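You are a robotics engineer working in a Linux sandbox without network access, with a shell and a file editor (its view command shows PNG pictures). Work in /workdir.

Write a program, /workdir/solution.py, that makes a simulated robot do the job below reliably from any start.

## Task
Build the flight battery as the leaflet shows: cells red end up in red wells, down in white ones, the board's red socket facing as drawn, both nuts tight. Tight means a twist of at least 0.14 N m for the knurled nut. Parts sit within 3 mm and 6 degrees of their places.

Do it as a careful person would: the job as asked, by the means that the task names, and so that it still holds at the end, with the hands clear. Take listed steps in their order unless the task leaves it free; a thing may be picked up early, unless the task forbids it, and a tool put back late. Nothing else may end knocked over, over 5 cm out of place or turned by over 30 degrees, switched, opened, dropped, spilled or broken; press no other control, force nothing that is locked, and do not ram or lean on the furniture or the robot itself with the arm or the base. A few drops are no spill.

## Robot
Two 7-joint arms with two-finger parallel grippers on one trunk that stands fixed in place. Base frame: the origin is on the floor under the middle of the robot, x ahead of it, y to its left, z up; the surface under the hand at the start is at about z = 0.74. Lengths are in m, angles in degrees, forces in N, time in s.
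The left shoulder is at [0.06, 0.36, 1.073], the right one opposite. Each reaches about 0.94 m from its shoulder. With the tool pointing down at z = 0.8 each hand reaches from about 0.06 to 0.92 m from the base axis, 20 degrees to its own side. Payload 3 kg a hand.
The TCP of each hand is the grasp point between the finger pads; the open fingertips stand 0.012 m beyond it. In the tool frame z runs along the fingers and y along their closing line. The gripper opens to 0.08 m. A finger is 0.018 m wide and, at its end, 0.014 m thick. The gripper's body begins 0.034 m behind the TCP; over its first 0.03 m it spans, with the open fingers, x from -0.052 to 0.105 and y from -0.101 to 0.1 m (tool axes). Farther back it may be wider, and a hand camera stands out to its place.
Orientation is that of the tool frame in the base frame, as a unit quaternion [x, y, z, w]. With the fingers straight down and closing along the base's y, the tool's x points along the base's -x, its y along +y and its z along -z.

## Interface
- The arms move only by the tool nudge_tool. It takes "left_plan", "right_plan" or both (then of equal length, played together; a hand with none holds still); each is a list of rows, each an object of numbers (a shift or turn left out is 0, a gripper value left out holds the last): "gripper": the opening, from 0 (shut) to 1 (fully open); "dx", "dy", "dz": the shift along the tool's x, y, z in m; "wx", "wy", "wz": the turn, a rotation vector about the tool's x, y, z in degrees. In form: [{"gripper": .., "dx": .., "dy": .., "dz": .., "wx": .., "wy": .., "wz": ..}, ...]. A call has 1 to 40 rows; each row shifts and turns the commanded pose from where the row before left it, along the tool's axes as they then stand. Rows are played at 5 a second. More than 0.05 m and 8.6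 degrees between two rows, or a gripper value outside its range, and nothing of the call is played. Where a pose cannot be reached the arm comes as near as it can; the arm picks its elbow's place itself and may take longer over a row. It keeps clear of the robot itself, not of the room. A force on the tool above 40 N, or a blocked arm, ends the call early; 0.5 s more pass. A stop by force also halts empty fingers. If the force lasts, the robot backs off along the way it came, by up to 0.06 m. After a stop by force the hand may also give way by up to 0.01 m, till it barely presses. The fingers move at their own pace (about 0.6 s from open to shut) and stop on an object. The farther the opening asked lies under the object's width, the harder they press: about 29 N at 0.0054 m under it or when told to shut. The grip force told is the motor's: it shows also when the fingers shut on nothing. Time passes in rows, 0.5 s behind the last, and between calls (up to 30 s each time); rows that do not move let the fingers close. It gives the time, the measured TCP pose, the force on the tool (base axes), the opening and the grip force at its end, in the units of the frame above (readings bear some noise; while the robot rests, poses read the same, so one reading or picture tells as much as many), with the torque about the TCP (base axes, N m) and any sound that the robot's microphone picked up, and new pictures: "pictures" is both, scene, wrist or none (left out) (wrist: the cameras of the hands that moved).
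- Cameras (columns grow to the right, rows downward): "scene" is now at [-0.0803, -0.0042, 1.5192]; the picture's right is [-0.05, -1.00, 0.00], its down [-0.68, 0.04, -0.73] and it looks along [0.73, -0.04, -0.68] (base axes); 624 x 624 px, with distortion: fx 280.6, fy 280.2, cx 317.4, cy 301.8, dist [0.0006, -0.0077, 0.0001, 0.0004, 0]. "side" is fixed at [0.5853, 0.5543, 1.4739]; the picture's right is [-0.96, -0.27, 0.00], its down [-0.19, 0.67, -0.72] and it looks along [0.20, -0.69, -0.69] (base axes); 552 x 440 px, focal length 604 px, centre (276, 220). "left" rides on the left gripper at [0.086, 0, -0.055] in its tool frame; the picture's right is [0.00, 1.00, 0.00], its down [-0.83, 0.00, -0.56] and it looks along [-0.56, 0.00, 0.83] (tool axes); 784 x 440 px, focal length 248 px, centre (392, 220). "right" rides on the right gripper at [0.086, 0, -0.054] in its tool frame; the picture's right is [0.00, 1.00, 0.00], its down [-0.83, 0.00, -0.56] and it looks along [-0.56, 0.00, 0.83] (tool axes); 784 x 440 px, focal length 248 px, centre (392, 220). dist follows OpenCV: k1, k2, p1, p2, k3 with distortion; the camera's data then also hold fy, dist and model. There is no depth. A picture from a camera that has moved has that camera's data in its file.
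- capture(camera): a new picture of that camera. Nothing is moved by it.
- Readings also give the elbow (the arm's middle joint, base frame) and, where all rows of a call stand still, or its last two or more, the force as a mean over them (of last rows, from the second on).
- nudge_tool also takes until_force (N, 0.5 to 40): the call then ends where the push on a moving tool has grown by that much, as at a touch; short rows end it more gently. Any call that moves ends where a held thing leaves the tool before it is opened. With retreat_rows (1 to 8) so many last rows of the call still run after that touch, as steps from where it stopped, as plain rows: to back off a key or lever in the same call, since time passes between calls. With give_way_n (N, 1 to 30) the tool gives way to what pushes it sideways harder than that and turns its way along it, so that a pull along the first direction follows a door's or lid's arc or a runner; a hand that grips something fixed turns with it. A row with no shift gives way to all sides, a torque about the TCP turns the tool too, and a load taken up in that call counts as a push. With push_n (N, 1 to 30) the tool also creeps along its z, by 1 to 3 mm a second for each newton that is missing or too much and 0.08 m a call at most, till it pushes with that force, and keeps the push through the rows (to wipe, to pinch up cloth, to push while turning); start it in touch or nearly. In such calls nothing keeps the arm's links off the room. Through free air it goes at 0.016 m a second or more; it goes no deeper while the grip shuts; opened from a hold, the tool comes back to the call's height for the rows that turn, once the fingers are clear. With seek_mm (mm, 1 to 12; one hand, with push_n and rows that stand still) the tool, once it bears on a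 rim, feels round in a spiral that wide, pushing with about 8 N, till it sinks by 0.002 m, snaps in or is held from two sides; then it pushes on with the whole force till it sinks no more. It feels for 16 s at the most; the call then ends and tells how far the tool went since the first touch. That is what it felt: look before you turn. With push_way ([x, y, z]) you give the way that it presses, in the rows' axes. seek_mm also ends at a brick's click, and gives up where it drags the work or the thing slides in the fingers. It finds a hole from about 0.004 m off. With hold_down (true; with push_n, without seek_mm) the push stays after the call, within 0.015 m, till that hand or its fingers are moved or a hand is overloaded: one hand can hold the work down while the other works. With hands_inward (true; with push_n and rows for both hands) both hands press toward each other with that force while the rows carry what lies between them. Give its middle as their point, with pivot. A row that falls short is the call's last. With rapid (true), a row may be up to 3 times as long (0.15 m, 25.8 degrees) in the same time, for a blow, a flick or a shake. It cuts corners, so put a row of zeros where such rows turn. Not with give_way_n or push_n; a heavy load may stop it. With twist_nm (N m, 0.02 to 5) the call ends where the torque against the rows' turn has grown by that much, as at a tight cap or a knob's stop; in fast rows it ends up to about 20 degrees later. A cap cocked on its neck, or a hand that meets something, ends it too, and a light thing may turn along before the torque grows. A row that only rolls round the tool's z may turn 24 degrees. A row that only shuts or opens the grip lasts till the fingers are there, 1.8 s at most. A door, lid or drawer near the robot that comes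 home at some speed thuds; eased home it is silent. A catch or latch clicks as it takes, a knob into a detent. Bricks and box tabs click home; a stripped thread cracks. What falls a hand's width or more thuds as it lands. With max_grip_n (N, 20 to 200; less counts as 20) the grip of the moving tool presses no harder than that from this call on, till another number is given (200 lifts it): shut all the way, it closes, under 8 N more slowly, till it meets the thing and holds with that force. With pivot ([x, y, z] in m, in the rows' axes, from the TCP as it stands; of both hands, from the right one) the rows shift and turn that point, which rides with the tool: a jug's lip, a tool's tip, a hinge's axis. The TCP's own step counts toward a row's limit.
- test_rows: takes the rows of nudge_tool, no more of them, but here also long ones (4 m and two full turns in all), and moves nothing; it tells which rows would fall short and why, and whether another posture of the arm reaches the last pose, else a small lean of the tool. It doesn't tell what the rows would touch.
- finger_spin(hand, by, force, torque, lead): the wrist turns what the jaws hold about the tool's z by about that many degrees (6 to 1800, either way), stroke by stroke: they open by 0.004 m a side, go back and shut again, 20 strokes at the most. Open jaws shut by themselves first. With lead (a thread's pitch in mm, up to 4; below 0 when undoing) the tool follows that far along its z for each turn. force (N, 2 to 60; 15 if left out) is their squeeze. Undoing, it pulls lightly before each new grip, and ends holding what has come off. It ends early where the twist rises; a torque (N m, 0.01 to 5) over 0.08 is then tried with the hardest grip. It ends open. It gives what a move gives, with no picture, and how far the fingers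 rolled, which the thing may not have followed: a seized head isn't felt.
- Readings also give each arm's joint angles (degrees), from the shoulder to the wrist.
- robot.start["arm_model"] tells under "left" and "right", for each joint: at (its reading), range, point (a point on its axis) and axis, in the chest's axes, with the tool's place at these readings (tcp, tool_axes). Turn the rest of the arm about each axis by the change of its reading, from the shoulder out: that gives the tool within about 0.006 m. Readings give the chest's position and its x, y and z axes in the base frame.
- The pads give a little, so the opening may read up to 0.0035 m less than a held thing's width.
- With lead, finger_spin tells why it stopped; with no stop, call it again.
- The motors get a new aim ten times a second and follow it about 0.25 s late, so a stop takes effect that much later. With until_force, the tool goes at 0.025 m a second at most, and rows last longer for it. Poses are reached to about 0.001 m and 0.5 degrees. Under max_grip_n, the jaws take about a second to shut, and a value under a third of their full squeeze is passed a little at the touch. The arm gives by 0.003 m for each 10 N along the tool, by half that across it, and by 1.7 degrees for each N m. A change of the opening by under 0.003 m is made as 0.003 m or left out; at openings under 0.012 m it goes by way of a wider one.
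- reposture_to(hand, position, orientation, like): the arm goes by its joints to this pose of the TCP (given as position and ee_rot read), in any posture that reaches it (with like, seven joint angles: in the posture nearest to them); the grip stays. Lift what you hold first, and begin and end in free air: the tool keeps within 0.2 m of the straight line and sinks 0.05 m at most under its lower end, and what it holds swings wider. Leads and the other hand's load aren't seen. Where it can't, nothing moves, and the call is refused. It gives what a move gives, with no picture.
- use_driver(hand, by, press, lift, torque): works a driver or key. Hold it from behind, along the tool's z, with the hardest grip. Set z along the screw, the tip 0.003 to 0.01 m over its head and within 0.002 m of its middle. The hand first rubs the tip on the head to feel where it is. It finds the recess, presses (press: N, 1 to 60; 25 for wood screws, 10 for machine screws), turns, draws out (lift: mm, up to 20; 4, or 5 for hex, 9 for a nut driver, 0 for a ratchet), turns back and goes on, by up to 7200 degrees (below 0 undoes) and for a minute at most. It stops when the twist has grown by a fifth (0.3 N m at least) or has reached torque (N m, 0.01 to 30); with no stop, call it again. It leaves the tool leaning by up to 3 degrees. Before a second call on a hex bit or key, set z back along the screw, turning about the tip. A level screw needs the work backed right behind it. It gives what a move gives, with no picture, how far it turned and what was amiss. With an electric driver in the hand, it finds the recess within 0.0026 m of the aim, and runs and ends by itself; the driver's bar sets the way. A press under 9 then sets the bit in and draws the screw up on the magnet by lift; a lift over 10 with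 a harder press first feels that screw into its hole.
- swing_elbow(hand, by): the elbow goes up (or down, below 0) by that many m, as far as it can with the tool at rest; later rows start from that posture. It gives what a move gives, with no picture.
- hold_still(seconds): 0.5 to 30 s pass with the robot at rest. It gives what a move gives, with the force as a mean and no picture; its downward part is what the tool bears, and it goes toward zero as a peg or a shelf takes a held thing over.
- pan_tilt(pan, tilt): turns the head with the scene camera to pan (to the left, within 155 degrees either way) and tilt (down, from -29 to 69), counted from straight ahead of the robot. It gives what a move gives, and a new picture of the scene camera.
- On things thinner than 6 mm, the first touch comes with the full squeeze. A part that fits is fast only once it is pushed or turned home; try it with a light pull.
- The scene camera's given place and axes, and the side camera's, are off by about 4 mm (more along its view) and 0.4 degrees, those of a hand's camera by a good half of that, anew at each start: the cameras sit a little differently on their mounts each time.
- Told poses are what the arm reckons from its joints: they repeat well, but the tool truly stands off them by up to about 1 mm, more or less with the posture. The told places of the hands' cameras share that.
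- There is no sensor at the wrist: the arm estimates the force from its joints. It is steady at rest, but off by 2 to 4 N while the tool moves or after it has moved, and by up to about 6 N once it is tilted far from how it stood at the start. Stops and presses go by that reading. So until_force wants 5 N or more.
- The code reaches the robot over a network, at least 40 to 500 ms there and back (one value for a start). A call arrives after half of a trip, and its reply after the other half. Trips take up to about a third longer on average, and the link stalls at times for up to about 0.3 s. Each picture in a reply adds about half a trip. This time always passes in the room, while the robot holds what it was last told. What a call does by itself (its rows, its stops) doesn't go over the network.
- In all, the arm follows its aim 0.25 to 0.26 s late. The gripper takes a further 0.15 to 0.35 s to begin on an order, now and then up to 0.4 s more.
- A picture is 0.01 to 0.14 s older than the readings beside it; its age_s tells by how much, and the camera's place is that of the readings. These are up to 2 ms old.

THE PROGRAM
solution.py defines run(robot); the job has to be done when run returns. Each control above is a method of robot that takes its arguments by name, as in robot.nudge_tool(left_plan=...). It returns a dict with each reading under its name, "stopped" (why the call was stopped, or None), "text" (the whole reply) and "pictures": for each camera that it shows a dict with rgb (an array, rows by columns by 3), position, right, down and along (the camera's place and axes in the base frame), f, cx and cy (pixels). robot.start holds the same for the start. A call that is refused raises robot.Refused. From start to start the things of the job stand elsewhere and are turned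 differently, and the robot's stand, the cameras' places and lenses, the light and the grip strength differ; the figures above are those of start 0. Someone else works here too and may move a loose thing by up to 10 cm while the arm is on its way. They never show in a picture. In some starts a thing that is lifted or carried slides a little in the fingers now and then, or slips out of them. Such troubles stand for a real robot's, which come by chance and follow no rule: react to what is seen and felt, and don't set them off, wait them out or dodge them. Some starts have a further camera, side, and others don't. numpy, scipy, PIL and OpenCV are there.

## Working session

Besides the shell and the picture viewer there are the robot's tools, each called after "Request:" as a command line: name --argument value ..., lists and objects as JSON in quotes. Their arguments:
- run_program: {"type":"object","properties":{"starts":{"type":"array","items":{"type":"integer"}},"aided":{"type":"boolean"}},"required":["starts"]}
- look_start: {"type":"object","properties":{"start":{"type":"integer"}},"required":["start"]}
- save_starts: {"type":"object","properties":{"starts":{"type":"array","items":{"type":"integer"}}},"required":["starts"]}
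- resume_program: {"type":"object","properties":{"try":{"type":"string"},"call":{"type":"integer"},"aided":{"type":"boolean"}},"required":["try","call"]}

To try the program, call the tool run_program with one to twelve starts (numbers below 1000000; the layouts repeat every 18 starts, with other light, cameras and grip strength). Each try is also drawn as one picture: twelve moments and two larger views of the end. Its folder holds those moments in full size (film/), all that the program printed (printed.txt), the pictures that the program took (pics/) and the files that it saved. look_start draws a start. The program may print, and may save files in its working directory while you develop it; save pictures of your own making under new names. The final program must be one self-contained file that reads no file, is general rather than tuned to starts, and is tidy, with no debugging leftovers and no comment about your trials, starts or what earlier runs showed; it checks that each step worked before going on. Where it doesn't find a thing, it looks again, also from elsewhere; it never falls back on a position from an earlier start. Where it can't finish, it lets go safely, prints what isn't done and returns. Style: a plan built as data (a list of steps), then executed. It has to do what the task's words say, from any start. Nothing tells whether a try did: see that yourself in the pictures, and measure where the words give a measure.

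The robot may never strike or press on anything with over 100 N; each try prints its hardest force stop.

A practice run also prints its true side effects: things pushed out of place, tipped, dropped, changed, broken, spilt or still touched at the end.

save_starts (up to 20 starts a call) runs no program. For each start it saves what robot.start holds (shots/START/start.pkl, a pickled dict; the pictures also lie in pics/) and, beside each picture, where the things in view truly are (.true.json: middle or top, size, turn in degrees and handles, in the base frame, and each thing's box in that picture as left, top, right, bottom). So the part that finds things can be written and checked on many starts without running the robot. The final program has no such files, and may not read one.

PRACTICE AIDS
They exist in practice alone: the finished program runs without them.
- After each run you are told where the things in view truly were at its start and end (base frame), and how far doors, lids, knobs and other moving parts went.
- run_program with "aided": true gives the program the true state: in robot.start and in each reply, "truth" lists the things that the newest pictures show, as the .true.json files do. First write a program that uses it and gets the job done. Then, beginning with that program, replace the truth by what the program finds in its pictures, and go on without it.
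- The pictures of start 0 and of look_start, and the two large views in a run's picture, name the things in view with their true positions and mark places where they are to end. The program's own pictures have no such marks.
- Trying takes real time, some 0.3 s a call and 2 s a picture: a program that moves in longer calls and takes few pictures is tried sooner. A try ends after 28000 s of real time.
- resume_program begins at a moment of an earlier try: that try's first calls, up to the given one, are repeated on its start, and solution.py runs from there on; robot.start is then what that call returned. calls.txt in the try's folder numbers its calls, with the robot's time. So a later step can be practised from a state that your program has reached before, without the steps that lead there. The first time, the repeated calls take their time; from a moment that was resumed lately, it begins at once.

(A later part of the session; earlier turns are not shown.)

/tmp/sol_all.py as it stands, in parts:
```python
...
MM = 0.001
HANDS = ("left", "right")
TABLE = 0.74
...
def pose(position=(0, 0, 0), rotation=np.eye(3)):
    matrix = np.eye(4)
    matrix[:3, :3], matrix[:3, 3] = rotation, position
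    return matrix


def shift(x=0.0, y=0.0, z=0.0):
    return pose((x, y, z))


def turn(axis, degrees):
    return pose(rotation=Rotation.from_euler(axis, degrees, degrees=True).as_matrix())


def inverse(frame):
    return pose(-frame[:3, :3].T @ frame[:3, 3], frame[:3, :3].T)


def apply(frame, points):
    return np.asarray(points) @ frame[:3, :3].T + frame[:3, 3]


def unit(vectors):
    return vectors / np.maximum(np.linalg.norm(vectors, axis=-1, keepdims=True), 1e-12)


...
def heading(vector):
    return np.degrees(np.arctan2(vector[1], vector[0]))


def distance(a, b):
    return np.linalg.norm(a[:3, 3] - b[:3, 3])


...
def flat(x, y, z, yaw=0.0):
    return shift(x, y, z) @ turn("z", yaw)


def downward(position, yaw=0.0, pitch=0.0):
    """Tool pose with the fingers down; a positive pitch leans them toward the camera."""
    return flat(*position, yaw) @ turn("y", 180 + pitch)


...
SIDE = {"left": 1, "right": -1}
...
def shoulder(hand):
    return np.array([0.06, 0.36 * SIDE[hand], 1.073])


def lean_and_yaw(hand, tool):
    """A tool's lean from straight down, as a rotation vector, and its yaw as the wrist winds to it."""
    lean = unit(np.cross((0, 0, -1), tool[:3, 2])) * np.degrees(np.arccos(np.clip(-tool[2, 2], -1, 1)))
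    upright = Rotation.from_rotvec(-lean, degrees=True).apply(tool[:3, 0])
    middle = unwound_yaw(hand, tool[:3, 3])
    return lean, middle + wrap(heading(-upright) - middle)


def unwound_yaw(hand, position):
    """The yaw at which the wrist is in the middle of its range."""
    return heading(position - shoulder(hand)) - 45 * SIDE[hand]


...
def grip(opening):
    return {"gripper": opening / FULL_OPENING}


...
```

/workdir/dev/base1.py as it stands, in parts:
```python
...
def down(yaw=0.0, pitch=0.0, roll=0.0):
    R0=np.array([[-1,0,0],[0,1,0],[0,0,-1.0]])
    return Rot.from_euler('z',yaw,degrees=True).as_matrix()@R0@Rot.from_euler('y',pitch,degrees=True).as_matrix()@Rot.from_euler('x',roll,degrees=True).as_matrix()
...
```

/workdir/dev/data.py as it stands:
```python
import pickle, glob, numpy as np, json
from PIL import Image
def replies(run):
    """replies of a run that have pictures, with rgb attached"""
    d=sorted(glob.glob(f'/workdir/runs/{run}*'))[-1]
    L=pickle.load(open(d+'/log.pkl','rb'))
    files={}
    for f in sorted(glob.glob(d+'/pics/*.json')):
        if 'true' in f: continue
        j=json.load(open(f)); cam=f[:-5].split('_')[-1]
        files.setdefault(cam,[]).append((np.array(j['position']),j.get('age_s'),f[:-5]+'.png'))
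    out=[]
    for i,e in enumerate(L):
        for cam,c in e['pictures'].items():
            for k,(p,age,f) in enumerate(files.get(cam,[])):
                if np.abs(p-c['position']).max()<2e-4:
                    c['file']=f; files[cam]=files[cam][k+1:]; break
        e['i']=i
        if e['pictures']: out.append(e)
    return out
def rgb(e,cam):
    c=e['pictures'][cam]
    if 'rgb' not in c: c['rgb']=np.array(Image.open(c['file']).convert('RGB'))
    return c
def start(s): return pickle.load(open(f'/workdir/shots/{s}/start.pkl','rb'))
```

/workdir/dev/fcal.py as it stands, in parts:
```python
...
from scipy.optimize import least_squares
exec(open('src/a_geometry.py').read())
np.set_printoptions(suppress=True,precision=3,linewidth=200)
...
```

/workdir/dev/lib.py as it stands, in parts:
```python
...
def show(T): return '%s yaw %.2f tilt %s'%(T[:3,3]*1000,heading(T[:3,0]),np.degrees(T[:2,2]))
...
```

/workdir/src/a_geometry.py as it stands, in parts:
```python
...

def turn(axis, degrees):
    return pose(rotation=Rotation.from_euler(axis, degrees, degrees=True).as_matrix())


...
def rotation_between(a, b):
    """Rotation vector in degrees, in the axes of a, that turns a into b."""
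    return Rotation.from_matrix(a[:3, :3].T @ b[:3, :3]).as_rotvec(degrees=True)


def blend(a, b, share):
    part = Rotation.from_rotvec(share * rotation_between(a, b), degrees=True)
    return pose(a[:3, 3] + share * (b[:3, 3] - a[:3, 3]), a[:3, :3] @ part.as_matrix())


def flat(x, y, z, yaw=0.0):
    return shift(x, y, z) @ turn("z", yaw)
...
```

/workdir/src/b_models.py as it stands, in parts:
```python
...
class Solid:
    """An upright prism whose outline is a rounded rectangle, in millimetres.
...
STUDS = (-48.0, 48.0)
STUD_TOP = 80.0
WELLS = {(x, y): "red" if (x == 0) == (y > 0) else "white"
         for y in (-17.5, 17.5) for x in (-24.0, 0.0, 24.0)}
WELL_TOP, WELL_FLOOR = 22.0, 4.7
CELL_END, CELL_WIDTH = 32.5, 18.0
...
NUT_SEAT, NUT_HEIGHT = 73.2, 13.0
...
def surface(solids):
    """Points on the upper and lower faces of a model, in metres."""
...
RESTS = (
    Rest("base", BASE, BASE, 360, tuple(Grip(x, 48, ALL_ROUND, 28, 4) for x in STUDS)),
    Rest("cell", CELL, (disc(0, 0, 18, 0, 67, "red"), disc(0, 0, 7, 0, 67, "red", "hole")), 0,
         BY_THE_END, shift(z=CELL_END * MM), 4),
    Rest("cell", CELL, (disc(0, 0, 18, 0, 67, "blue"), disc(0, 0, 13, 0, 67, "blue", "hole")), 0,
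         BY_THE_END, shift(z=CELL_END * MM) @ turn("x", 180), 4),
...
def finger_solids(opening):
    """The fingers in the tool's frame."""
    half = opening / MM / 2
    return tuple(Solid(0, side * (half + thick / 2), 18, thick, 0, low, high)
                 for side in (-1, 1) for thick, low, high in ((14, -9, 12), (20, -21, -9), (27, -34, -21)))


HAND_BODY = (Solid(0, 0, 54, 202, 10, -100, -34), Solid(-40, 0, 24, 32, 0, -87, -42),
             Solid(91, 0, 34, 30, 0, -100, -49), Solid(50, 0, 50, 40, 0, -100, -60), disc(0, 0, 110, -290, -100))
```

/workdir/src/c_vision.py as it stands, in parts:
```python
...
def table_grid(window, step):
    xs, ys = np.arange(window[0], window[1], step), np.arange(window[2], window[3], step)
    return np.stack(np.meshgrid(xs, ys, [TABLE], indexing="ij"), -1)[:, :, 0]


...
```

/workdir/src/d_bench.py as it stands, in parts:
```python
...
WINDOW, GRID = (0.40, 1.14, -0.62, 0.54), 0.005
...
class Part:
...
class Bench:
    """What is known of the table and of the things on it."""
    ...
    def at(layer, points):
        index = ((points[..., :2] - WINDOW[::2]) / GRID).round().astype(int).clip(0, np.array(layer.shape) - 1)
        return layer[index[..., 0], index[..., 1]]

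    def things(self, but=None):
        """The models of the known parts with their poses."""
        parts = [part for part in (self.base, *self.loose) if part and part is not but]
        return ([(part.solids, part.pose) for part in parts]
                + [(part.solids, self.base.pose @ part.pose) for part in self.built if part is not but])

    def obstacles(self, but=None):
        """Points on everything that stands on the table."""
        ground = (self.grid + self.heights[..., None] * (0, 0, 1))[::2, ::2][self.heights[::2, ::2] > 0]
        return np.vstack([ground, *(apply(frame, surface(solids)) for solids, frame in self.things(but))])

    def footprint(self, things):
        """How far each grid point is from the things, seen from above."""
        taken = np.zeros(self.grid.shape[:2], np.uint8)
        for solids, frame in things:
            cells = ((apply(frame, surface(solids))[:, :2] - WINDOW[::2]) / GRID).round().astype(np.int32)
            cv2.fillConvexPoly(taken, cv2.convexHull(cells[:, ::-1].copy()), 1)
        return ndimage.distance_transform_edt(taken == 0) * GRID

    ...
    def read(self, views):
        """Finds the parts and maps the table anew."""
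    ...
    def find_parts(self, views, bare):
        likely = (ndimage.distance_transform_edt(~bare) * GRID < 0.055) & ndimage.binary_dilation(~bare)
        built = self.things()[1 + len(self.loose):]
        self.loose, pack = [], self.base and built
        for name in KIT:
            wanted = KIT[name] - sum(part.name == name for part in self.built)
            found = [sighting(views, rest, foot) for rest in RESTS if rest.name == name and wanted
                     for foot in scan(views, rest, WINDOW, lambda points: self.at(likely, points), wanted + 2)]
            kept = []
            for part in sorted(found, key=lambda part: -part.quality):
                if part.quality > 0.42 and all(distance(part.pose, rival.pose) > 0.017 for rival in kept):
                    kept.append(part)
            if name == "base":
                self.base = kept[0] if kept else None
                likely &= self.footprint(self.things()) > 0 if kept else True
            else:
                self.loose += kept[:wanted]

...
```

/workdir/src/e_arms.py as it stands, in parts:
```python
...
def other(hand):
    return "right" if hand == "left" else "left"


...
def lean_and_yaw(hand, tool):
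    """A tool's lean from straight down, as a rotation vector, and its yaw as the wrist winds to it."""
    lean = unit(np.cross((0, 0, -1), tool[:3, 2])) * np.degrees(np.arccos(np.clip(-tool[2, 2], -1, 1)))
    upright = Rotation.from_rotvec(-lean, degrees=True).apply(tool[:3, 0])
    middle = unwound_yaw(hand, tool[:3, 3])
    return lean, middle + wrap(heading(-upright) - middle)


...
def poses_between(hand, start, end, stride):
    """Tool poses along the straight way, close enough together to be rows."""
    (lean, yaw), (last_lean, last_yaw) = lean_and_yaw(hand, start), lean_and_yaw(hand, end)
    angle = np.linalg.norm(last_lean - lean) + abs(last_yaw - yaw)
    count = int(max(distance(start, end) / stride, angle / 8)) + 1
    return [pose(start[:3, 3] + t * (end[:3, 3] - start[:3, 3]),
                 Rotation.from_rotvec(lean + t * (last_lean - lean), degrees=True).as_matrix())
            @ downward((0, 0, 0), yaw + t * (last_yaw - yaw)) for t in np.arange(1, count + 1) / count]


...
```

View /workdir/view/a.png

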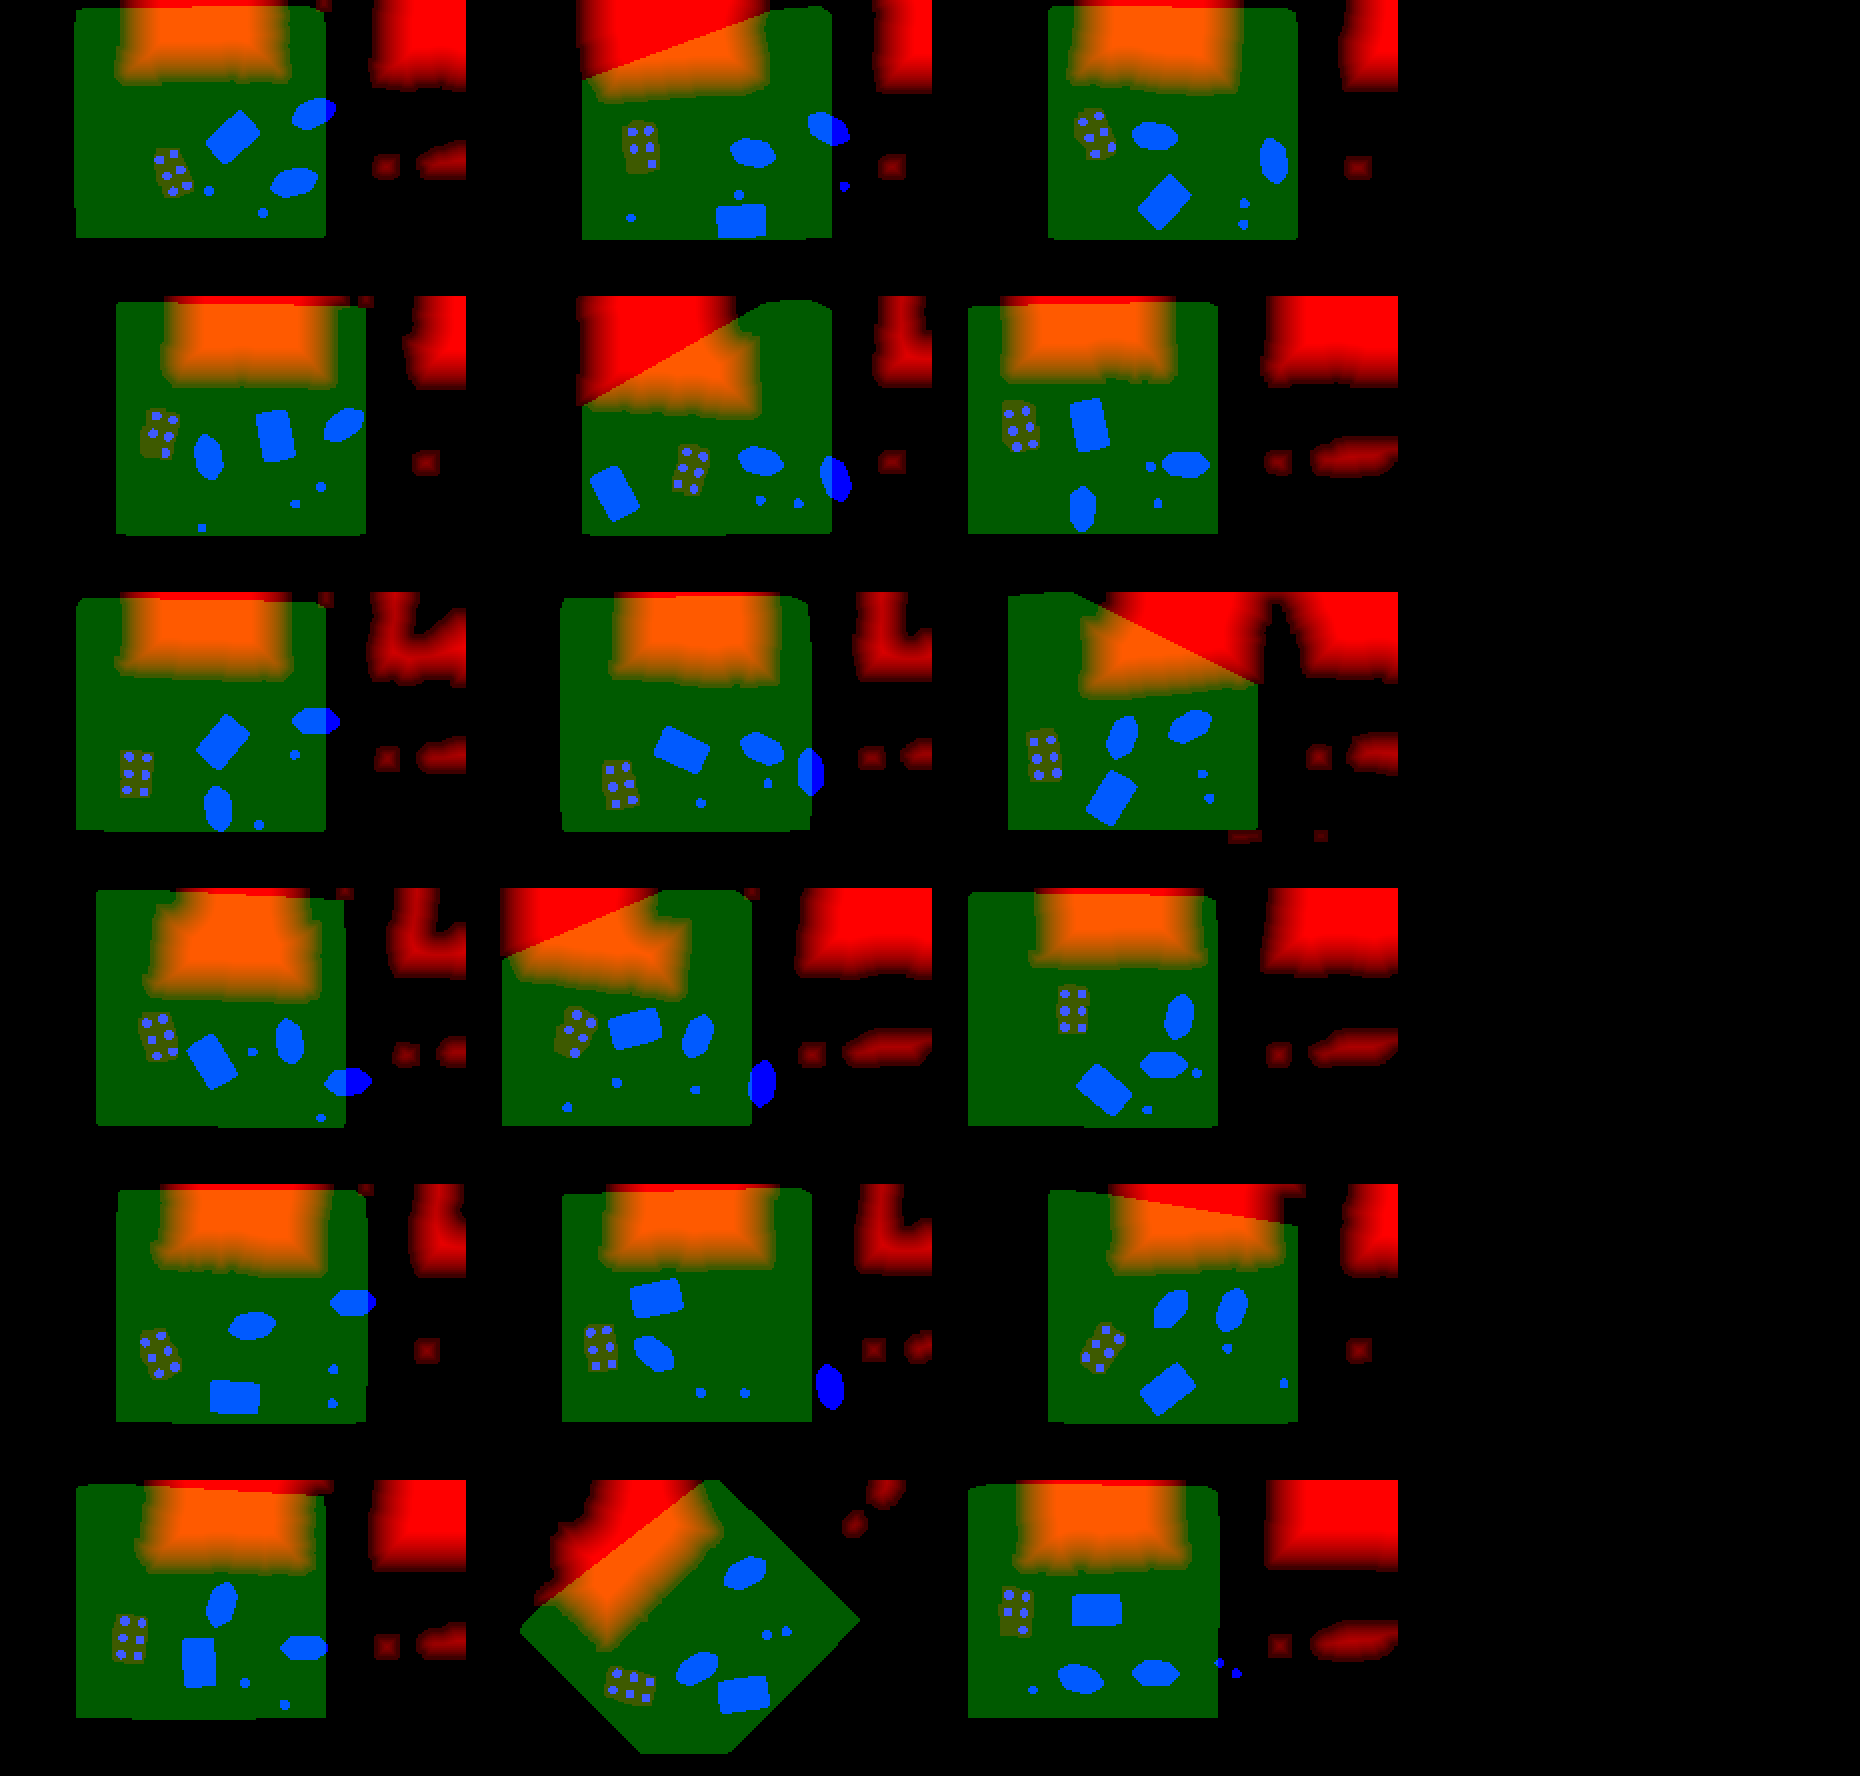

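```bash
cd /workdir; cat > src/f_planning.py <<'E'


# ---------------------------------------------------------------- planning

PITCHES = (0, -8, -16, -24, -32, -40, 8, 16)
WORK_SPOT = np.array([0.63, 0.0])
HOVER = TABLE + 0.11        # the height of an empty hand that looks at a part


@dataclass(frozen=True, eq=False)
class Seat:
    """Where a part is to go: in the pack's frame, or in the base frame if it is on the table."""
    name: str
    place: np.ndarray
    turns: tuple = (0, 180)     # the turns about its upright axis that will do
    entry: float = 0.0          # how far above its place it first meets something, in millimetres


@dataclass(frozen=True, eq=False)
class Grasp:
    hand: str
    part: Part
    grip: Grip
    yaw: float
    pitch: float

    @property
    def tool(self):
        lean = np.radians(abs(self.pitch))
        height = self.grip.tips + 12 * np.cos(lean) + 9 * np.sin(lean)
        return self.part.foot @ downward((self.grip.x * MM, 0, height * MM), self.yaw, self.pitch)

    @property
    def in_hand(self):
        return inverse(self.tool) @ self.part.pose


def raised(tool, by):
    return shift(z=by) @ tool


def lifted(tool, level):
    return raised(tool, max(level - tool[2, 3], 0))


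def strain(hand, tool):
    """How hard a pose is for the arm: about 0 if it is easy, infinite if it is out of reach."""
    back = shoulder(hand) - apply(tool, (0, 0, -0.207))
    spare = 0.719 - np.linalg.norm(back - 0.088 * unit(back - (back @ tool[:3, 2]) * tool[:3, 2]))
    wound = abs(lean_and_yaw(hand, tool)[1] - unwound_yaw(hand, tool[:3, 3]))
    if spare < 0.008 or wound > 152:
        return np.inf
    return max(0.04 - spare, 0) * 60 + (wound / 120) ** 4 + max(-tool[1, 3] * SIDE[hand], 0) * 5


def clearance(solids, frame, points):
    local = apply(inverse(frame), points) / MM
    local = local[(np.abs(local[:, :2]) < 150).all(1)]
    return min(solid.gap(local).min(initial=100) for solid in solids) * MM


def room(tool, opening, obstacles):
    """How far the hand stays from the obstacles, and its body from the table."""
    lowest = apply(tool, surface(HAND_BODY))[:, 2].min()
    return min(clearance(finger_solids(opening) + HAND_BODY, tool, obstacles), lowest - TABLE)


def pose_cost(hand, tool, opening, obstacles, least):
    cost = strain(hand, tool)
    if np.isinf(cost):
        return cost
    gap = room(tool, opening, obstacles)
    return cost + max(0.012 - gap, 0) * 400 if gap >= least else np.inf


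def best_placing(hand, part, in_hand, place, turns, obstacles):
    """The least costly way to put a held part in its place: its cost and the part's pose."""
    centre = flat(*place[:3, 3], heading(place[:3, 0]))
    closing = (inverse(centre) @ place @ inverse(in_hand))[:3, 1]
    square = 0 if part.name not in ("cell", "nut") or abs(place[2, 2]) < 0.5 else 90 - heading(closing)
    poses = [centre @ turn("z", square + yaw) @ inverse(centre) @ place for yaw in turns]
    opening = part.rest.grips[0].width * MM + 0.003
    return min(((pose_cost(hand, final @ inverse(in_hand), opening, obstacles, -0.001), final) for final in poses),
               key=lambda option: option[0])


def handovers_needed(in_hand, place):
    """How often a held cell has to change hands until its free end is the one that goes down."""
    if in_hand[:3, 2] @ in_hand[:3, 3] * place[2, 2] > 0:
        return 1
    return 0 if abs(in_hand[2, 2]) > 0.6 else 2


def grasps(part, obstacles):
    """The possible grasps of a part with their costs, the best first."""
    options = []
    for hand, (rank, grip_), pitch in itertools.product(HANDS, enumerate(part.rest.grips), PITCHES):
        for yaw in grip_.yaws:
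            grasp = Grasp(hand, part, grip_, yaw, pitch)
            cost = pose_cost(hand, grasp.tool, grip_.opening * MM, obstacles, 0.002)
            if cost < np.inf and strain(hand, lifted(grasp.tool, HOVER)) < np.inf:
                options.append((cost + abs(pitch) / 8 + 2 * (grip_.width < part.rest.grips[0].width), grasp))
    return sorted(options, key=lambda option: option[0])


def best_grasp(bench, parts, place, turns):
    """The best way to take one of the parts so that it can then be put in the place; None if there is none."""
    best, least = None, np.inf
    for part in parts:
        obstacles = bench.obstacles(but=part)
        for cost, grasp in grasps(part, obstacles):
            if cost >= least:
                break
            changes = handovers_needed(grasp.in_hand, place) if part.name == "cell" else 0
            cost += 50 * changes or best_placing(grasp.hand, part, grasp.in_hand, place, turns, obstacles)[0]
            if cost < least:
                best, least = grasp, cost
    return best


def free_places(bench, part, yaws):
    """Places on the table where the part has room, with how good each is as a work spot, the best first."""
    others = bench.things(but=part)
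    space = np.minimum(bench.footprint(others), GRID * ndimage.distance_transform_edt(bench.top & (bench.heights == 0)))
    outline = apply(part.rest.lie, surface(part.solids))
    options = []
    for (x, y, _), yaw in itertools.product(table_grid((0.5, 0.78, -0.24, 0.25), 0.015).reshape(-1, 3), yaws):
        foot = flat(x, y, TABLE, yaw)
        gap = bench.at(space, apply(foot, outline)).min()
        if gap > 0.012:
            options.append((20 * np.linalg.norm((x, y) - WORK_SPOT) + abs(yaw - 90) / 20
                            + max(0.05 - gap, 0) * 60, foot @ part.rest.lie))
    return sorted(options, key=lambda option: option[0])


def nut_turner(pack, stud):
    """The hand for the nut on this stud, and the yaw at which its camera points away from the pack."""
    outward = pack[:3, 0] * np.sign(stud)
    return "left" if outward[1] > 0 else "right", heading(-outward)


def over_nut(pack, stud, yaw, pitch=0.0):
    return downward(apply(pack, (stud * MM, 0, (NUT_SEAT + 15.5 + abs(pitch) / 45) * MM)), yaw, pitch)


def work_cost(bench, pack):
    """How much a pack standing there would hinder the work on it and the taking of the flat parts."""
    obstacles, cost = bench.obstacles(but=bench.base), 0.0
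    for stud in STUDS:
        hand, yaw = nut_turner(pack, stud)
        middle = unwound_yaw(hand, pack[:3, 3])
        for tool in (over_nut(pack, stud, yaw, -45), *(over_nut(pack, stud, middle + by) for by in (-120, -60, 0, 60, 120))):
            cost += pose_cost(hand, tool, 0.03, obstacles, 0.008) / 6
    block = apply(pack, surface((Solid(0, 0, 114, 58, 15, 40, STUD_TOP),)))
    for part in bench.loose:
        if part.name != "cell" and distance(part.pose, pack) < 0.22 and cost < np.inf:
            options = grasps(part, np.vstack([block, bench.obstacles(but=part, apart_from=bench.base)]))
            cost += options[0][0] if options else 30
    return cost


def work_spot(bench):
    """The pose in which the pack is best built; None if there is no room for it."""
    base, best, least = bench.base, None, np.inf
    yaw = heading(base.pose[:3, 0]) % 180
    stay = [(20 * np.linalg.norm(base.pose[:2, 3] - WORK_SPOT) + abs(yaw - 90) / 20 - 1.5, base.pose)]
    for cost, pack in stay * int(abs(yaw - 90) < 30) + free_places(bench, base, (90, 75, 105, 60, 120))[:150]:
        if cost < least:
            cost += work_cost(bench, pack)
            if cost < least:
                best, least = pack, cost
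    return best, least
E
python3 - <<'E'
s=open('/workdir/src/d_bench.py').read()
s=s.replace('''    def things(self, but=None):
        """The models of the known parts with their poses."""
        parts = [part for part in (self.base, *self.loose) if part and part is not but]''','''    def things(self, but=None, apart_from=None):
        """The models of the known parts with their poses."""
        parts = [part for part in (self.base, *self.loose) if part and part is not but and part is not apart_from]''')
s=s.replace('def obstacles(self, but=None):','def obstacles(self, but=None, apart_from=None):').replace('in self.things(but))])','in self.things(but, apart_from))])')
open('/workdir/src/d_bench.py','w').write(s)
E
cd dev; cat > t14.py <<'E'
from lib import *
import time
def load(s):
    P,H,top=pickle.load(open(f'/tmp/bench{s}.pkl','rb')); b=Bench(); P=[Part(RESTS[i],p) for i,p in P]
    b.base,b.loose,b.heights,b.top=P[0],P[1:],H,top
    return b
def gs(g): return 'NONE' if g is None else '%s%d'%(g.hand[0],g.pitch)
SEATS=[Seat('cell',shift(x*MM,y*MM,(WELL_FLOOR+CELL_END)*MM)@turn('x',0 if c=='red' else 180)) for want in ('red','white') for (x,y),c in WELLS.items() if c==want]
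SEATS+=[Seat('spacer',shift(z=0.06)),Seat('board',shift(z=0.071),(0,))]+[Seat('nut',shift(x*MM,0,0.0775),(0,90,180,270)) for x in STUDS]
if __name__=='__main__':
  for s in range(18):
    b=load(s); t=time.time(); pack,c=work_spot(b); t1=time.time()-t
    out='%d spot %.3f %.3f %.0f cost %.1f %.1fs '%(s,*pack[:2,3],heading(pack[:3,0]),c,t1)
    if pack is not b.base.pose: out+=gs(best_grasp(b,[b.base],pack,(0,180)))
    else: out+='stay'
    b.base.pose=pack; t=time.time()
    for seat in SEATS:
        parts=[p for p in b.loose if p.name==seat.name]
        g=best_grasp(b,parts,pack@seat.place,seat.turns); out+=' | '+gs(g)
        p=g.part if g else parts[0]
        if g and p.name=='cell': out+='*'*handovers_needed(g.in_hand,seat.place)
        if g is None: out+='(%d)'%len(grasps(p,b.obstacles(but=p)))
        b.loose.remove(p); b.built.append(Part(p.rest,seat.place))
    print(out,'%.0fs'%(time.time()-t))
E
python3 t14.py
```

```text
0 spot 0.590 0.090 90 cost 7.1 27.5s l-8 | l0 | l0 | l0 | l0 | l0 | l0* | r-24 | r0 | r0 | l0 13s
1 spot 0.635 -0.015 90 cost 1.3 2.1s r0 | l0 | l0 | l0 | l0 | l-8 | l-8* | r0 | r0 | r0 | r0 8s
2 spot 0.635 0.000 90 cost 4.7 26.8s r0 | l0 | l0 | l0 | l0 | l-8 | l-16* | r-16 | r0 | r0 | r0 5s
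3 spot 0.605 -0.075 90 cost 5.0 38.3s r0 | r0 | l0 | l0 | l0 | l-8 | l-8* | r0 | l0 | r0 | r0 6s
4 spot 0.590 0.000 90 cost 3.6 2.3s l0 | r0 | r0 | l0 | r0 | r0 | l0* | r0 | r0 | r0 | r0 14s
5 spot 0.725 0.120 90 cost 6.9 31.0s l0 | l0 | l0 | l0 | l0 | l-8 | l-8* | l0 | l16 | l0 | l0 7s
6 spot 0.740 -0.030 90 cost 3.1 10.7s l0 | l-16 | l0 | l0 | r-8 | l0 | l0* | r0 | r0 | r0 | l0 8s
7 spot 0.740 0.000 90 cost 2.9 8.3s r0 | r0 | l0 | l0 | l0 | l0 | l0* | r0 | r0 | r0 | r-8 10s
8 spot 0.620 0.030 90 cost 2.6 36.9s l0 | l0 | l0 | l0 | l0 | l0 | l0* | l0 | r-8 | r0 | r0 7s
9 spot 0.635 0.000 90 cost 0.9 2.1s r0 | l0 | l0 | l0 | l0 | l0 | l-8* | r0 | r0 | r0 | r0 7s
10 spot 0.590 0.075 90 cost 8.0 52.4s l0 | l0 | l0 | l0 | l0 | l0 | l0* | r8 | r0 | l0 | r0 8s
11 spot 0.635 0.120 90 cost 3.9 29.7s l0 | l0 | l0 | l-8 | l0 | l-16 | l-24* | r-16 | l0 | l0 | l-8 6s
12 spot 0.603 -0.044 -93 cost 1.2 0.6s stay | l0 | l0 | l0 | l0 | l0 | l0* | r0 | r0 | r0 | r0 9s
13 spot 0.710 -0.090 90 cost 3.5 19.6s l-16 | l-16 | l0 | l0 | l-8 | l0 | l0* | r-8 | r0 | r0 | r0 10s
14 spot 0.605 0.000 90 cost 2.1 10.4s r0 | l0 | l0 | l0 | l0 | l0 | l0* | r-8 | r-16 | r0 | r0 11s
15 spot 0.620 0.075 90 cost 2.4 11.4s l0 | l0 | l0 | l0 | l0 | l0 | l0* | l-24 | r0 | r0 | r0 10s
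16 spot 0.545 -0.030 90 cost 3.1 1.5s r0 | l0 | l0 | l0 | l0 | l0 | l0* | NONE(0) | l0 | r0 | r0 16s
17 spot 0.755 0.000 90 cost 4.3 9.3s l0 | l-16 | l0 | l0 | l-8 | l-8 | l-8* | l0 | r8 | r0 | r-8 7s
```

```bash
cd /workdir; python3 - <<'E'
s=open('src/f_planning.py').read()
i=s.index('def work_cost')
s=s[:i]+'''def work_cost(pack, obstacles, takings):
    """How much a pack standing there would hinder the work on its nuts and the taking of the flat parts."""
    cost = 0.0
    for stud in STUDS:
        hand, yaw = nut_turner(pack, stud)
        middle = unwound_yaw(hand, pack[:3, 3])
        tools = [over_nut(pack, stud, yaw, -45)] + [over_nut(pack, stud, middle + by) for by in (-120, -40, 40, 120)]
        cost += np.mean([pose_cost(hand, tool, 0.03, obstacles, 0.008) for tool in tools])
    block = apply(pack, surface((Solid(0, 0, 114, 58, 15, 40, STUD_TOP),)))
    for options in takings:
        cost += min((price + max(0.02 - clearance(HAND_BODY, grasp.tool, block), 0) * 600
                     for price, grasp in options), default=0)
    return cost


def work_spot(bench):
    """The pose in which the pack is best built; None if there is no room for it."""
    base, best, least = bench.base, None, np.inf
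    others = [thing for thing in bench.things() if thing[1] is not base.pose]
    takings = [grasps(part, bench.obstacles([thing for thing in others if thing[1] is not part.pose]))[:6]
               for part in bench.loose if part.name in ("spacer", "board")]
    obstacles, askew = bench.obstacles(others), abs(heading(base.pose[:3, 0]) % 180 - 90)
    options = [(spot_cost(base.pose, askew) - 1.5, base.pose)] if askew < 30 else []
    for cost, pack in options + free_places(bench, base, (90, 75, 105, 60, 120))[:150]:
        if cost < least:
            cost += work_cost(pack, obstacles, takings)
            if cost < least:
                best, least = pack, cost
    return best


def best_hook(bench, part):
    """A hand, its pose behind a flat part and the pull that brings the part within its grasp; or None."""
    obstacles, others = bench.obstacles(bench.things()), bench.things(but=part)
    space, options = bench.free_space(others), []
    for side in range(0, 360, 90):
        frame = part.foot @ turn("z", side)
        pull = pose(-0.08 * frame[:3, 0])
        pulled = Part(part.rest, pull @ part.pose)
        if bench.at(space, apply(pulled.pose, surface(part.solids))).min() > 0 and grasps(pulled, bench.obstacles(others)):
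            behind = apply(inverse(frame) @ part.pose, surface(part.solids))[:, 0].max() + 0.013
            for hand, pitch in itertools.product(HANDS, range(0, -50, -6)):
                tool = frame @ downward((behind, 0, 3 * MM + tips_below(pitch)), 0, pitch)
                cost = sum(pose_cost(hand, end, 0.03, points, 0.002)
                           for end, points in ((tool, obstacles), (pull @ tool, bench.obstacles(others))))
                options.append((cost - pitch / 8, hand, tool, pull))
    best = min(options, key=lambda option: option[0], default=(np.inf,))
    return best[1:] if best[0] < np.inf else None


def handover_poses(bench, giver, in_hand):
    """Both hands' poses at which a cell, held level, goes from one to the other end first."""
    obstacles, side = bench.obstacles(bench.things()), SIDE[giver]
    free_end = np.sign(in_hand[:3, 2] @ in_hand[:3, 3])
    level = [turn("x", 90 * side * free_end) @ turn("z", roll) for roll in range(0, 360, 10)]

    def oddness(cell):
        lean, yaw = lean_and_yaw(giver, shift(*WORK_SPOT, 1.0) @ cell @ inverse(in_hand))
        return np.linalg.norm(lean) + abs(yaw) / 2

    cell, space, options = min(level, key=oddness), bench.free_space(bench.things()), []
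    for point in table_grid((0.52, 0.7, -0.16, 0.17), 0.04).reshape(-1, 3):
        middle = pose(point + (0, 0, 0.21))
        giving = middle @ cell @ inverse(in_hand)
        taking = middle @ shift(y=-side * (CELL_END - 7) * MM) @ turn("x", 90 * side) @ downward((0, 0, 0))
        cost = pose_cost(giver, giving, 0.04, obstacles, 0.015) + pose_cost(other(giver), taking, 0.04, obstacles, 0.015)
        options.append((cost - 40 * min(bench.at(space, point), 0.1), giving, taking))
    cost, giving, taking = min(options, key=lambda option: option[0])
    return (giving, taking) if cost < np.inf else None


def route(hand, start, goal, opening, load, obstacles):
    """The lowest way up, across and down that leaves the hand and its load room; None if there is none."""
    def clear(tool):
        if load:
            frame = tool @ load.pose
            lowest = apply(frame, surface(load.solids))[:, 2].min()
            if min(clearance(load.solids, frame, obstacles), lowest - TABLE) < 0.01:
                return False
        return room(tool, opening, obstacles) > 0.01

    for level in TABLE + np.array((0.07, 0.09, 0.11, 0.13, 0.16, 0.2, 0.26, 0.34)):
        up, over = lifted(start, level), lifted(goal, level)
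        nearer = (min(up[0, 3], over[0, 3]) - 0.08, *(up + over)[1:3, 3] / 2)
        for turning in ([], [pose(up[:3, 3], over[:3, :3])], [pose(over[:3, 3], up[:3, :3])],
                        [pose(nearer, up[:3, :3]), pose(nearer, over[:3, :3])]):
            way = [up, *turning, over]
            if all(strain(hand, tool) < np.inf for tool in turning) and clear(up) and clear(over) and all(
                    clear(tool) for a, b in itertools.pairwise(way) for tool in poses_between(hand, a, b, 0.015)):
                return [*way, goal]
    return None
'''
s=s.replace('''        lean = np.radians(abs(self.pitch))
        height = self.grip.tips + 12 * np.cos(lean) + 9 * np.sin(lean)
        return self.part.foot @ downward((self.grip.x * MM, 0, height * MM), self.yaw, self.pitch)''','''        height = self.grip.tips * MM + tips_below(self.pitch)
        return self.part.foot @ downward((self.grip.x * MM, 0, height), self.yaw, self.pitch)''')
s=s.replace('''def raised(tool, by):''','''def tips_below(pitch):
    """How far the fingertips reach below the TCP."""
    return 0.012 * np.cos(np.radians(pitch)) + 0.009 * np.sin(np.radians(abs(pitch)))


def raised(tool, by):''')
s=s.replace('''        obstacles = bench.obstacles(but=part)
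        for cost, grasp''','''        obstacles = bench.obstacles(bench.things(but=part))
        for cost, grasp''')
a=s.index('def free_places'); b=s.index('def nut_turner')
s=s[:a]+'''def spot_cost(frame, askew):
    return 20 * np.linalg.norm(frame[:2, 3] - WORK_SPOT) + askew / 20


def free_places(bench, part, yaws):
    """Poses on the table in which the part has room, with their costs, the best first."""
    space, options = bench.free_space(bench.things(but=part)), []
    outline = apply(part.rest.lie, surface(part.solids)[::3])
    for (x, y, _), yaw in itertools.product(table_grid((0.51, 0.78, -0.24, 0.25), 0.015).reshape(-1, 3), yaws):
        foot = flat(x, y, TABLE, yaw)
        gap = bench.at(space, apply(foot, outline)).min()
        if gap > 0.012:
            options.append((spot_cost(foot, abs(yaw - 90)) + max(0.05 - gap, 0) * 60, foot @ part.rest.lie))
    return sorted(options, key=lambda option: option[0])


'''+s[b:]
s=s.replace('(NUT_SEAT + 15.5 + abs(pitch) / 45) * MM))','(NUT_SEAT + 2.5) * MM + tips_below(pitch)))')
open('src/f_planning.py','w').write(s)

s=open('src/d_bench.py').read()
a=s.index('    def things('); b=s.index('    def footprint')
s=s[:a]+'''    def things(self, but=None):
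        """The models of the known parts with their poses."""
        parts = [part for part in (self.base, *self.loose) if part and part is not but]
        return ([(part.solids, part.pose) for part in parts]
                + [(part.solids, self.base.pose @ part.pose) for part in self.built if part is not but])

    def obstacles(self, things):
        """Points on these things and on all that is no part."""
        heaps = (self.grid + self.heights[..., None] * (0, 0, 1))[::2, ::2][self.heights[::2, ::2] > 0]
        return np.vstack([heaps, *(apply(frame, surface(solids)) for solids, frame in things)])

    def free_space(self, things):
        """How far each grid point is from these things, from all that is no part and from the table's edge."""
        return np.minimum(self.footprint(things), GRID * ndimage.distance_transform_edt(self.top & (self.heights == 0)))

'''+s[b:]
s=s.replace('''        built = self.things()[1 + len(self.loose):]
        self.loose, pack = [], self.base and built
''','''        self.loose = []
''')
open('src/d_bench.py','w').write(s)

s=open('src/a_geometry.py').read()
s=s.replace('''def turn(axis, degrees):
    return pose(rotation=Rotation.from_euler(axis, degrees, degrees=True).as_matrix())
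''','''def rotated(vector):
    """The turn by a rotation vector in degrees."""
    return pose(rotation=cv2.Rodrigues(np.radians(vector))[0])


def turn(axis, degrees):
    return rotated(np.eye(3)["xyz".index(axis)] * degrees)
''')
s=s.replace('''def blend(a, b, share):
    part = Rotation.from_rotvec(share * rotation_between(a, b), degrees=True)
    return pose(a[:3, 3] + share * (b[:3, 3] - a[:3, 3]), a[:3, :3] @ part.as_matrix())


''','')
open('src/a_geometry.py','w').write(s)
s=open('src/e_arms.py').read()
s=s.replace('''    lean = unit(np.cross((0, 0, -1), tool[:3, 2])) * np.degrees(np.arccos(np.clip(-tool[2, 2], -1, 1)))
    upright = Rotation.from_rotvec(-lean, degrees=True).apply(tool[:3, 0])
''','''    x, y, z = tool[:3, 2]
    lean = unit(np.array([y, -x, 0])) * np.degrees(np.arctan2(np.hypot(x, y), -z))
    upright = (rotated(-lean) @ tool)[:3, 0]
''')
s=s.replace('''    return [pose(start[:3, 3] + t * (end[:3, 3] - start[:3, 3]),
                 Rotation.from_rotvec(lean + t * (last_lean - lean), degrees=True).as_matrix())
            @''','''    return [pose(start[:3, 3] + t * (end[:3, 3] - start[:3, 3])) @ rotated(lean + t * (last_lean - lean))
            @''')
open('src/e_arms.py','w').write(s)
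E
cd dev; python3 - <<'E'
s=open('t14.py').read()
s=s.replace('pack,c=work_spot(b)','pack=work_spot(b); c=0').replace("if g is None: out+='(%d)'%len(grasps(p,b.obstacles(but=p)))","if g is None: h=best_hook(b,p); out+=str(h and (h[0],h[1][:3,3],lean_and_yaw(h[0],h[1])))")
s=s.replace("        b.loose.remove(p)","        if g and p.name=='cell' and handovers_needed(g.in_hand,seat.place): H=handover_poses(b,g.hand,g.in_hand); out+=str(H and H[1][:2,3])\n        b.loose.remove(p)")
open('t14.py','w').write(s)
E
python3 t14.py
```

```text
0 spot 0.600 0.000 90 cost 0.0 2.0s l-8 | l0 | l0 | l0 | l0 | l0 | l0*[ 0.68 -0.07] | r-24 | r0 | r0 | l-24 13s
1 spot 0.630 0.000 90 cost 0.0 0.2s r0 | l0 | l0 | l0 | l0 | l-8 | l-8*[0.64 0.13] | r0 | r0 | r0 | r0 8s
2 spot 0.630 0.000 90 cost 0.0 1.7s r0 | l0 | l0 | l0 | l0 | l-8 | l-16*[0.64 0.13] | r-16 | r0 | r0 | r0 6s
3 spot 0.600 -0.090 90 cost 0.0 2.2s r0 | r0 | l0 | l0 | l0 | l-8 | l-8*[0.64 0.09] | r0 | l0 | r0 | r-8 7s
4 spot 0.585 0.000 90 cost 0.0 0.8s l0 | r0 | r0 | l0 | r0 | r0 | l0*[0.68 0.13] | r0 | r0 | r0 | r0 15s
5 spot 0.720 0.090 90 cost 0.0 1.5s l0 | l0 | l0 | l0 | l0 | l-8 | l-8*[0.6  0.01] | l0 | r8 | l0 | r-24 7s
6 spot 0.735 -0.030 90 cost 0.0 1.1s l0 | l-8 | l0 | l0 | l0 | l0 | l0*[ 0.64 -0.19] | r0 | r0 | r0 | l0 9s
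7 spot 0.735 0.015 90 cost 0.0 1.0s r0 | l-8 | l0 | l0 | l0 | l0 | l0*[0.6  0.01] | r0 | r0 | r0 | r-8 12s
8 spot 0.630 0.000 90 cost 0.0 1.3s l0 | l0 | l0 | l0 | l0 | l0 | l0*[0.64 0.13] | l0 | r-8 | r0 | r0 8s
9 spot 0.630 0.000 90 cost 0.0 0.3s r0 | l0 | l0 | l0 | l0 | l0 | l-8*[0.64 0.09] | r0 | r0 | r0 | r0 8s
10 spot 0.630 0.060 90 cost 0.0 1.5s l0 | l0 | l0 | l0 | l0 | l0 | l0*[ 0.68 -0.11] | r8 | r0 | l0 | r-8 7s
11 spot 0.630 0.135 90 cost 0.0 1.8s l0 | l0 | l0 | l-8 | l0 | l-16 | l-24*[ 0.6  -0.11] | r-16 | l0 | l0 | l-8 6s
12 spot 0.603 -0.044 -93 cost 0.0 1.7s stay | l0 | l0 | l0 | l0 | l0 | l0*[0.6  0.05] | r0 | r0 | r0 | r0 9s
13 spot 0.705 -0.090 90 cost 0.0 0.8s l-16 | l-16 | l0 | l0 | l-8 | l0 | l0*[0.6  0.01] | r-8 | r0 | r0 | r0 9s
14 spot 0.630 -0.015 90 cost 0.0 1.9s r0 | l0 | l0 | l0 | l0 | l0 | l0*[ 0.64 -0.19] | r-8 | r-16 | r0 | r0 10s
15 spot 0.630 0.045 90 cost 0.0 1.8s l0 | l0 | l0 | l0 | l0 | l0 | l0*[ 0.68 -0.15] | l-24 | r0 | r0 | l0 9s
16 spot 0.540 -0.030 90 cost 0.0 0.4s r0 | l0 | l0 | l0 | l0 | l0 | l0*[ 0.64 -0.19] | NONENone | l0 | r0 | r0 15s
17 spot 0.765 0.000 90 cost 0.0 1.4s l0 | l-16 | l-8 | l0 | l-8 | l-16 | l-8*[ 0.6  -0.15] | l0 | r8 | r0 | r-16 6s
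```

```bash
cd /workdir/dev; cat > t15.py <<'E'
from t14 import *
b=load(16); b.base.pose=work_spot(b); p=[q for q in b.loose if q.name=='spacer'][0]; b.loose=[q for q in b.loose if q.name in('spacer','board','nut')]
O=b.obstacles(b.things()); O2=b.obstacles(b.things(but=p)); print(show(p.pose))
for side in range(0,360,90):
    frame=p.foot@turn('z',side); pull=pose(-0.08*frame[:3,0]); q=Part(p.rest,pull@p.pose)
    behind=apply(inverse(frame)@p.pose,surface(p.solids))[:,0].max()+0.013
    print(side,heading(frame[:3,0]),b.at(b.free_space(b.things(but=p)),apply(q.pose,surface(p.solids))).min(),len(grasps(q,O2)))
    for pitch in range(0,-60,-6):
        tool=frame@downward((behind,0,0.003+tips_below(pitch)),0,pitch)
        back=shoulder('right')-apply(tool,(0,0,-0.207)); spare=0.719-np.linalg.norm(back-0.088*unit(back-(back@tool[:3,2])*tool[:3,2]))
        if abs(heading(frame[:3,0]))<45: print('  ',pitch,round(spare,3),round(room(tool,0.03,O),4),round(room(tool,0.03,O2),4),round(apply(tool,surface(HAND_BODY))[:,2].min()-TABLE,4))
E
python3 t15.py
```

```text
[ 903.68 -155.99  739.98] yaw 117.05 tilt [0. 0.]
0 117.04781342912086 0.0 0
90 -152.95218657081858 0.0 0
180 -62.952186570879164 0.03807886552931954 0
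270 27.047813429181392 0.04031128874149275 5
   0 -0.109 0.004 0.0228 0.049
   -6 -0.09 0.0044 0.0267 0.0468
   -12 -0.073 0.0049 0.031 0.0421
   -18 -0.057 0.0053 0.0304 0.0304
   -24 -0.044 0.0056 0.0184 0.0184
   -30 -0.034 0.0057 0.0063 0.0063
   -36 -0.026 -0.0059 -0.0059 -0.0059
   -42 -0.021 -0.0179 -0.0179 -0.0179
   -48 -0.018 -0.0298 -0.0298 -0.0298
   -54 -0.019 -0.0413 -0.0413 -0.0413
```

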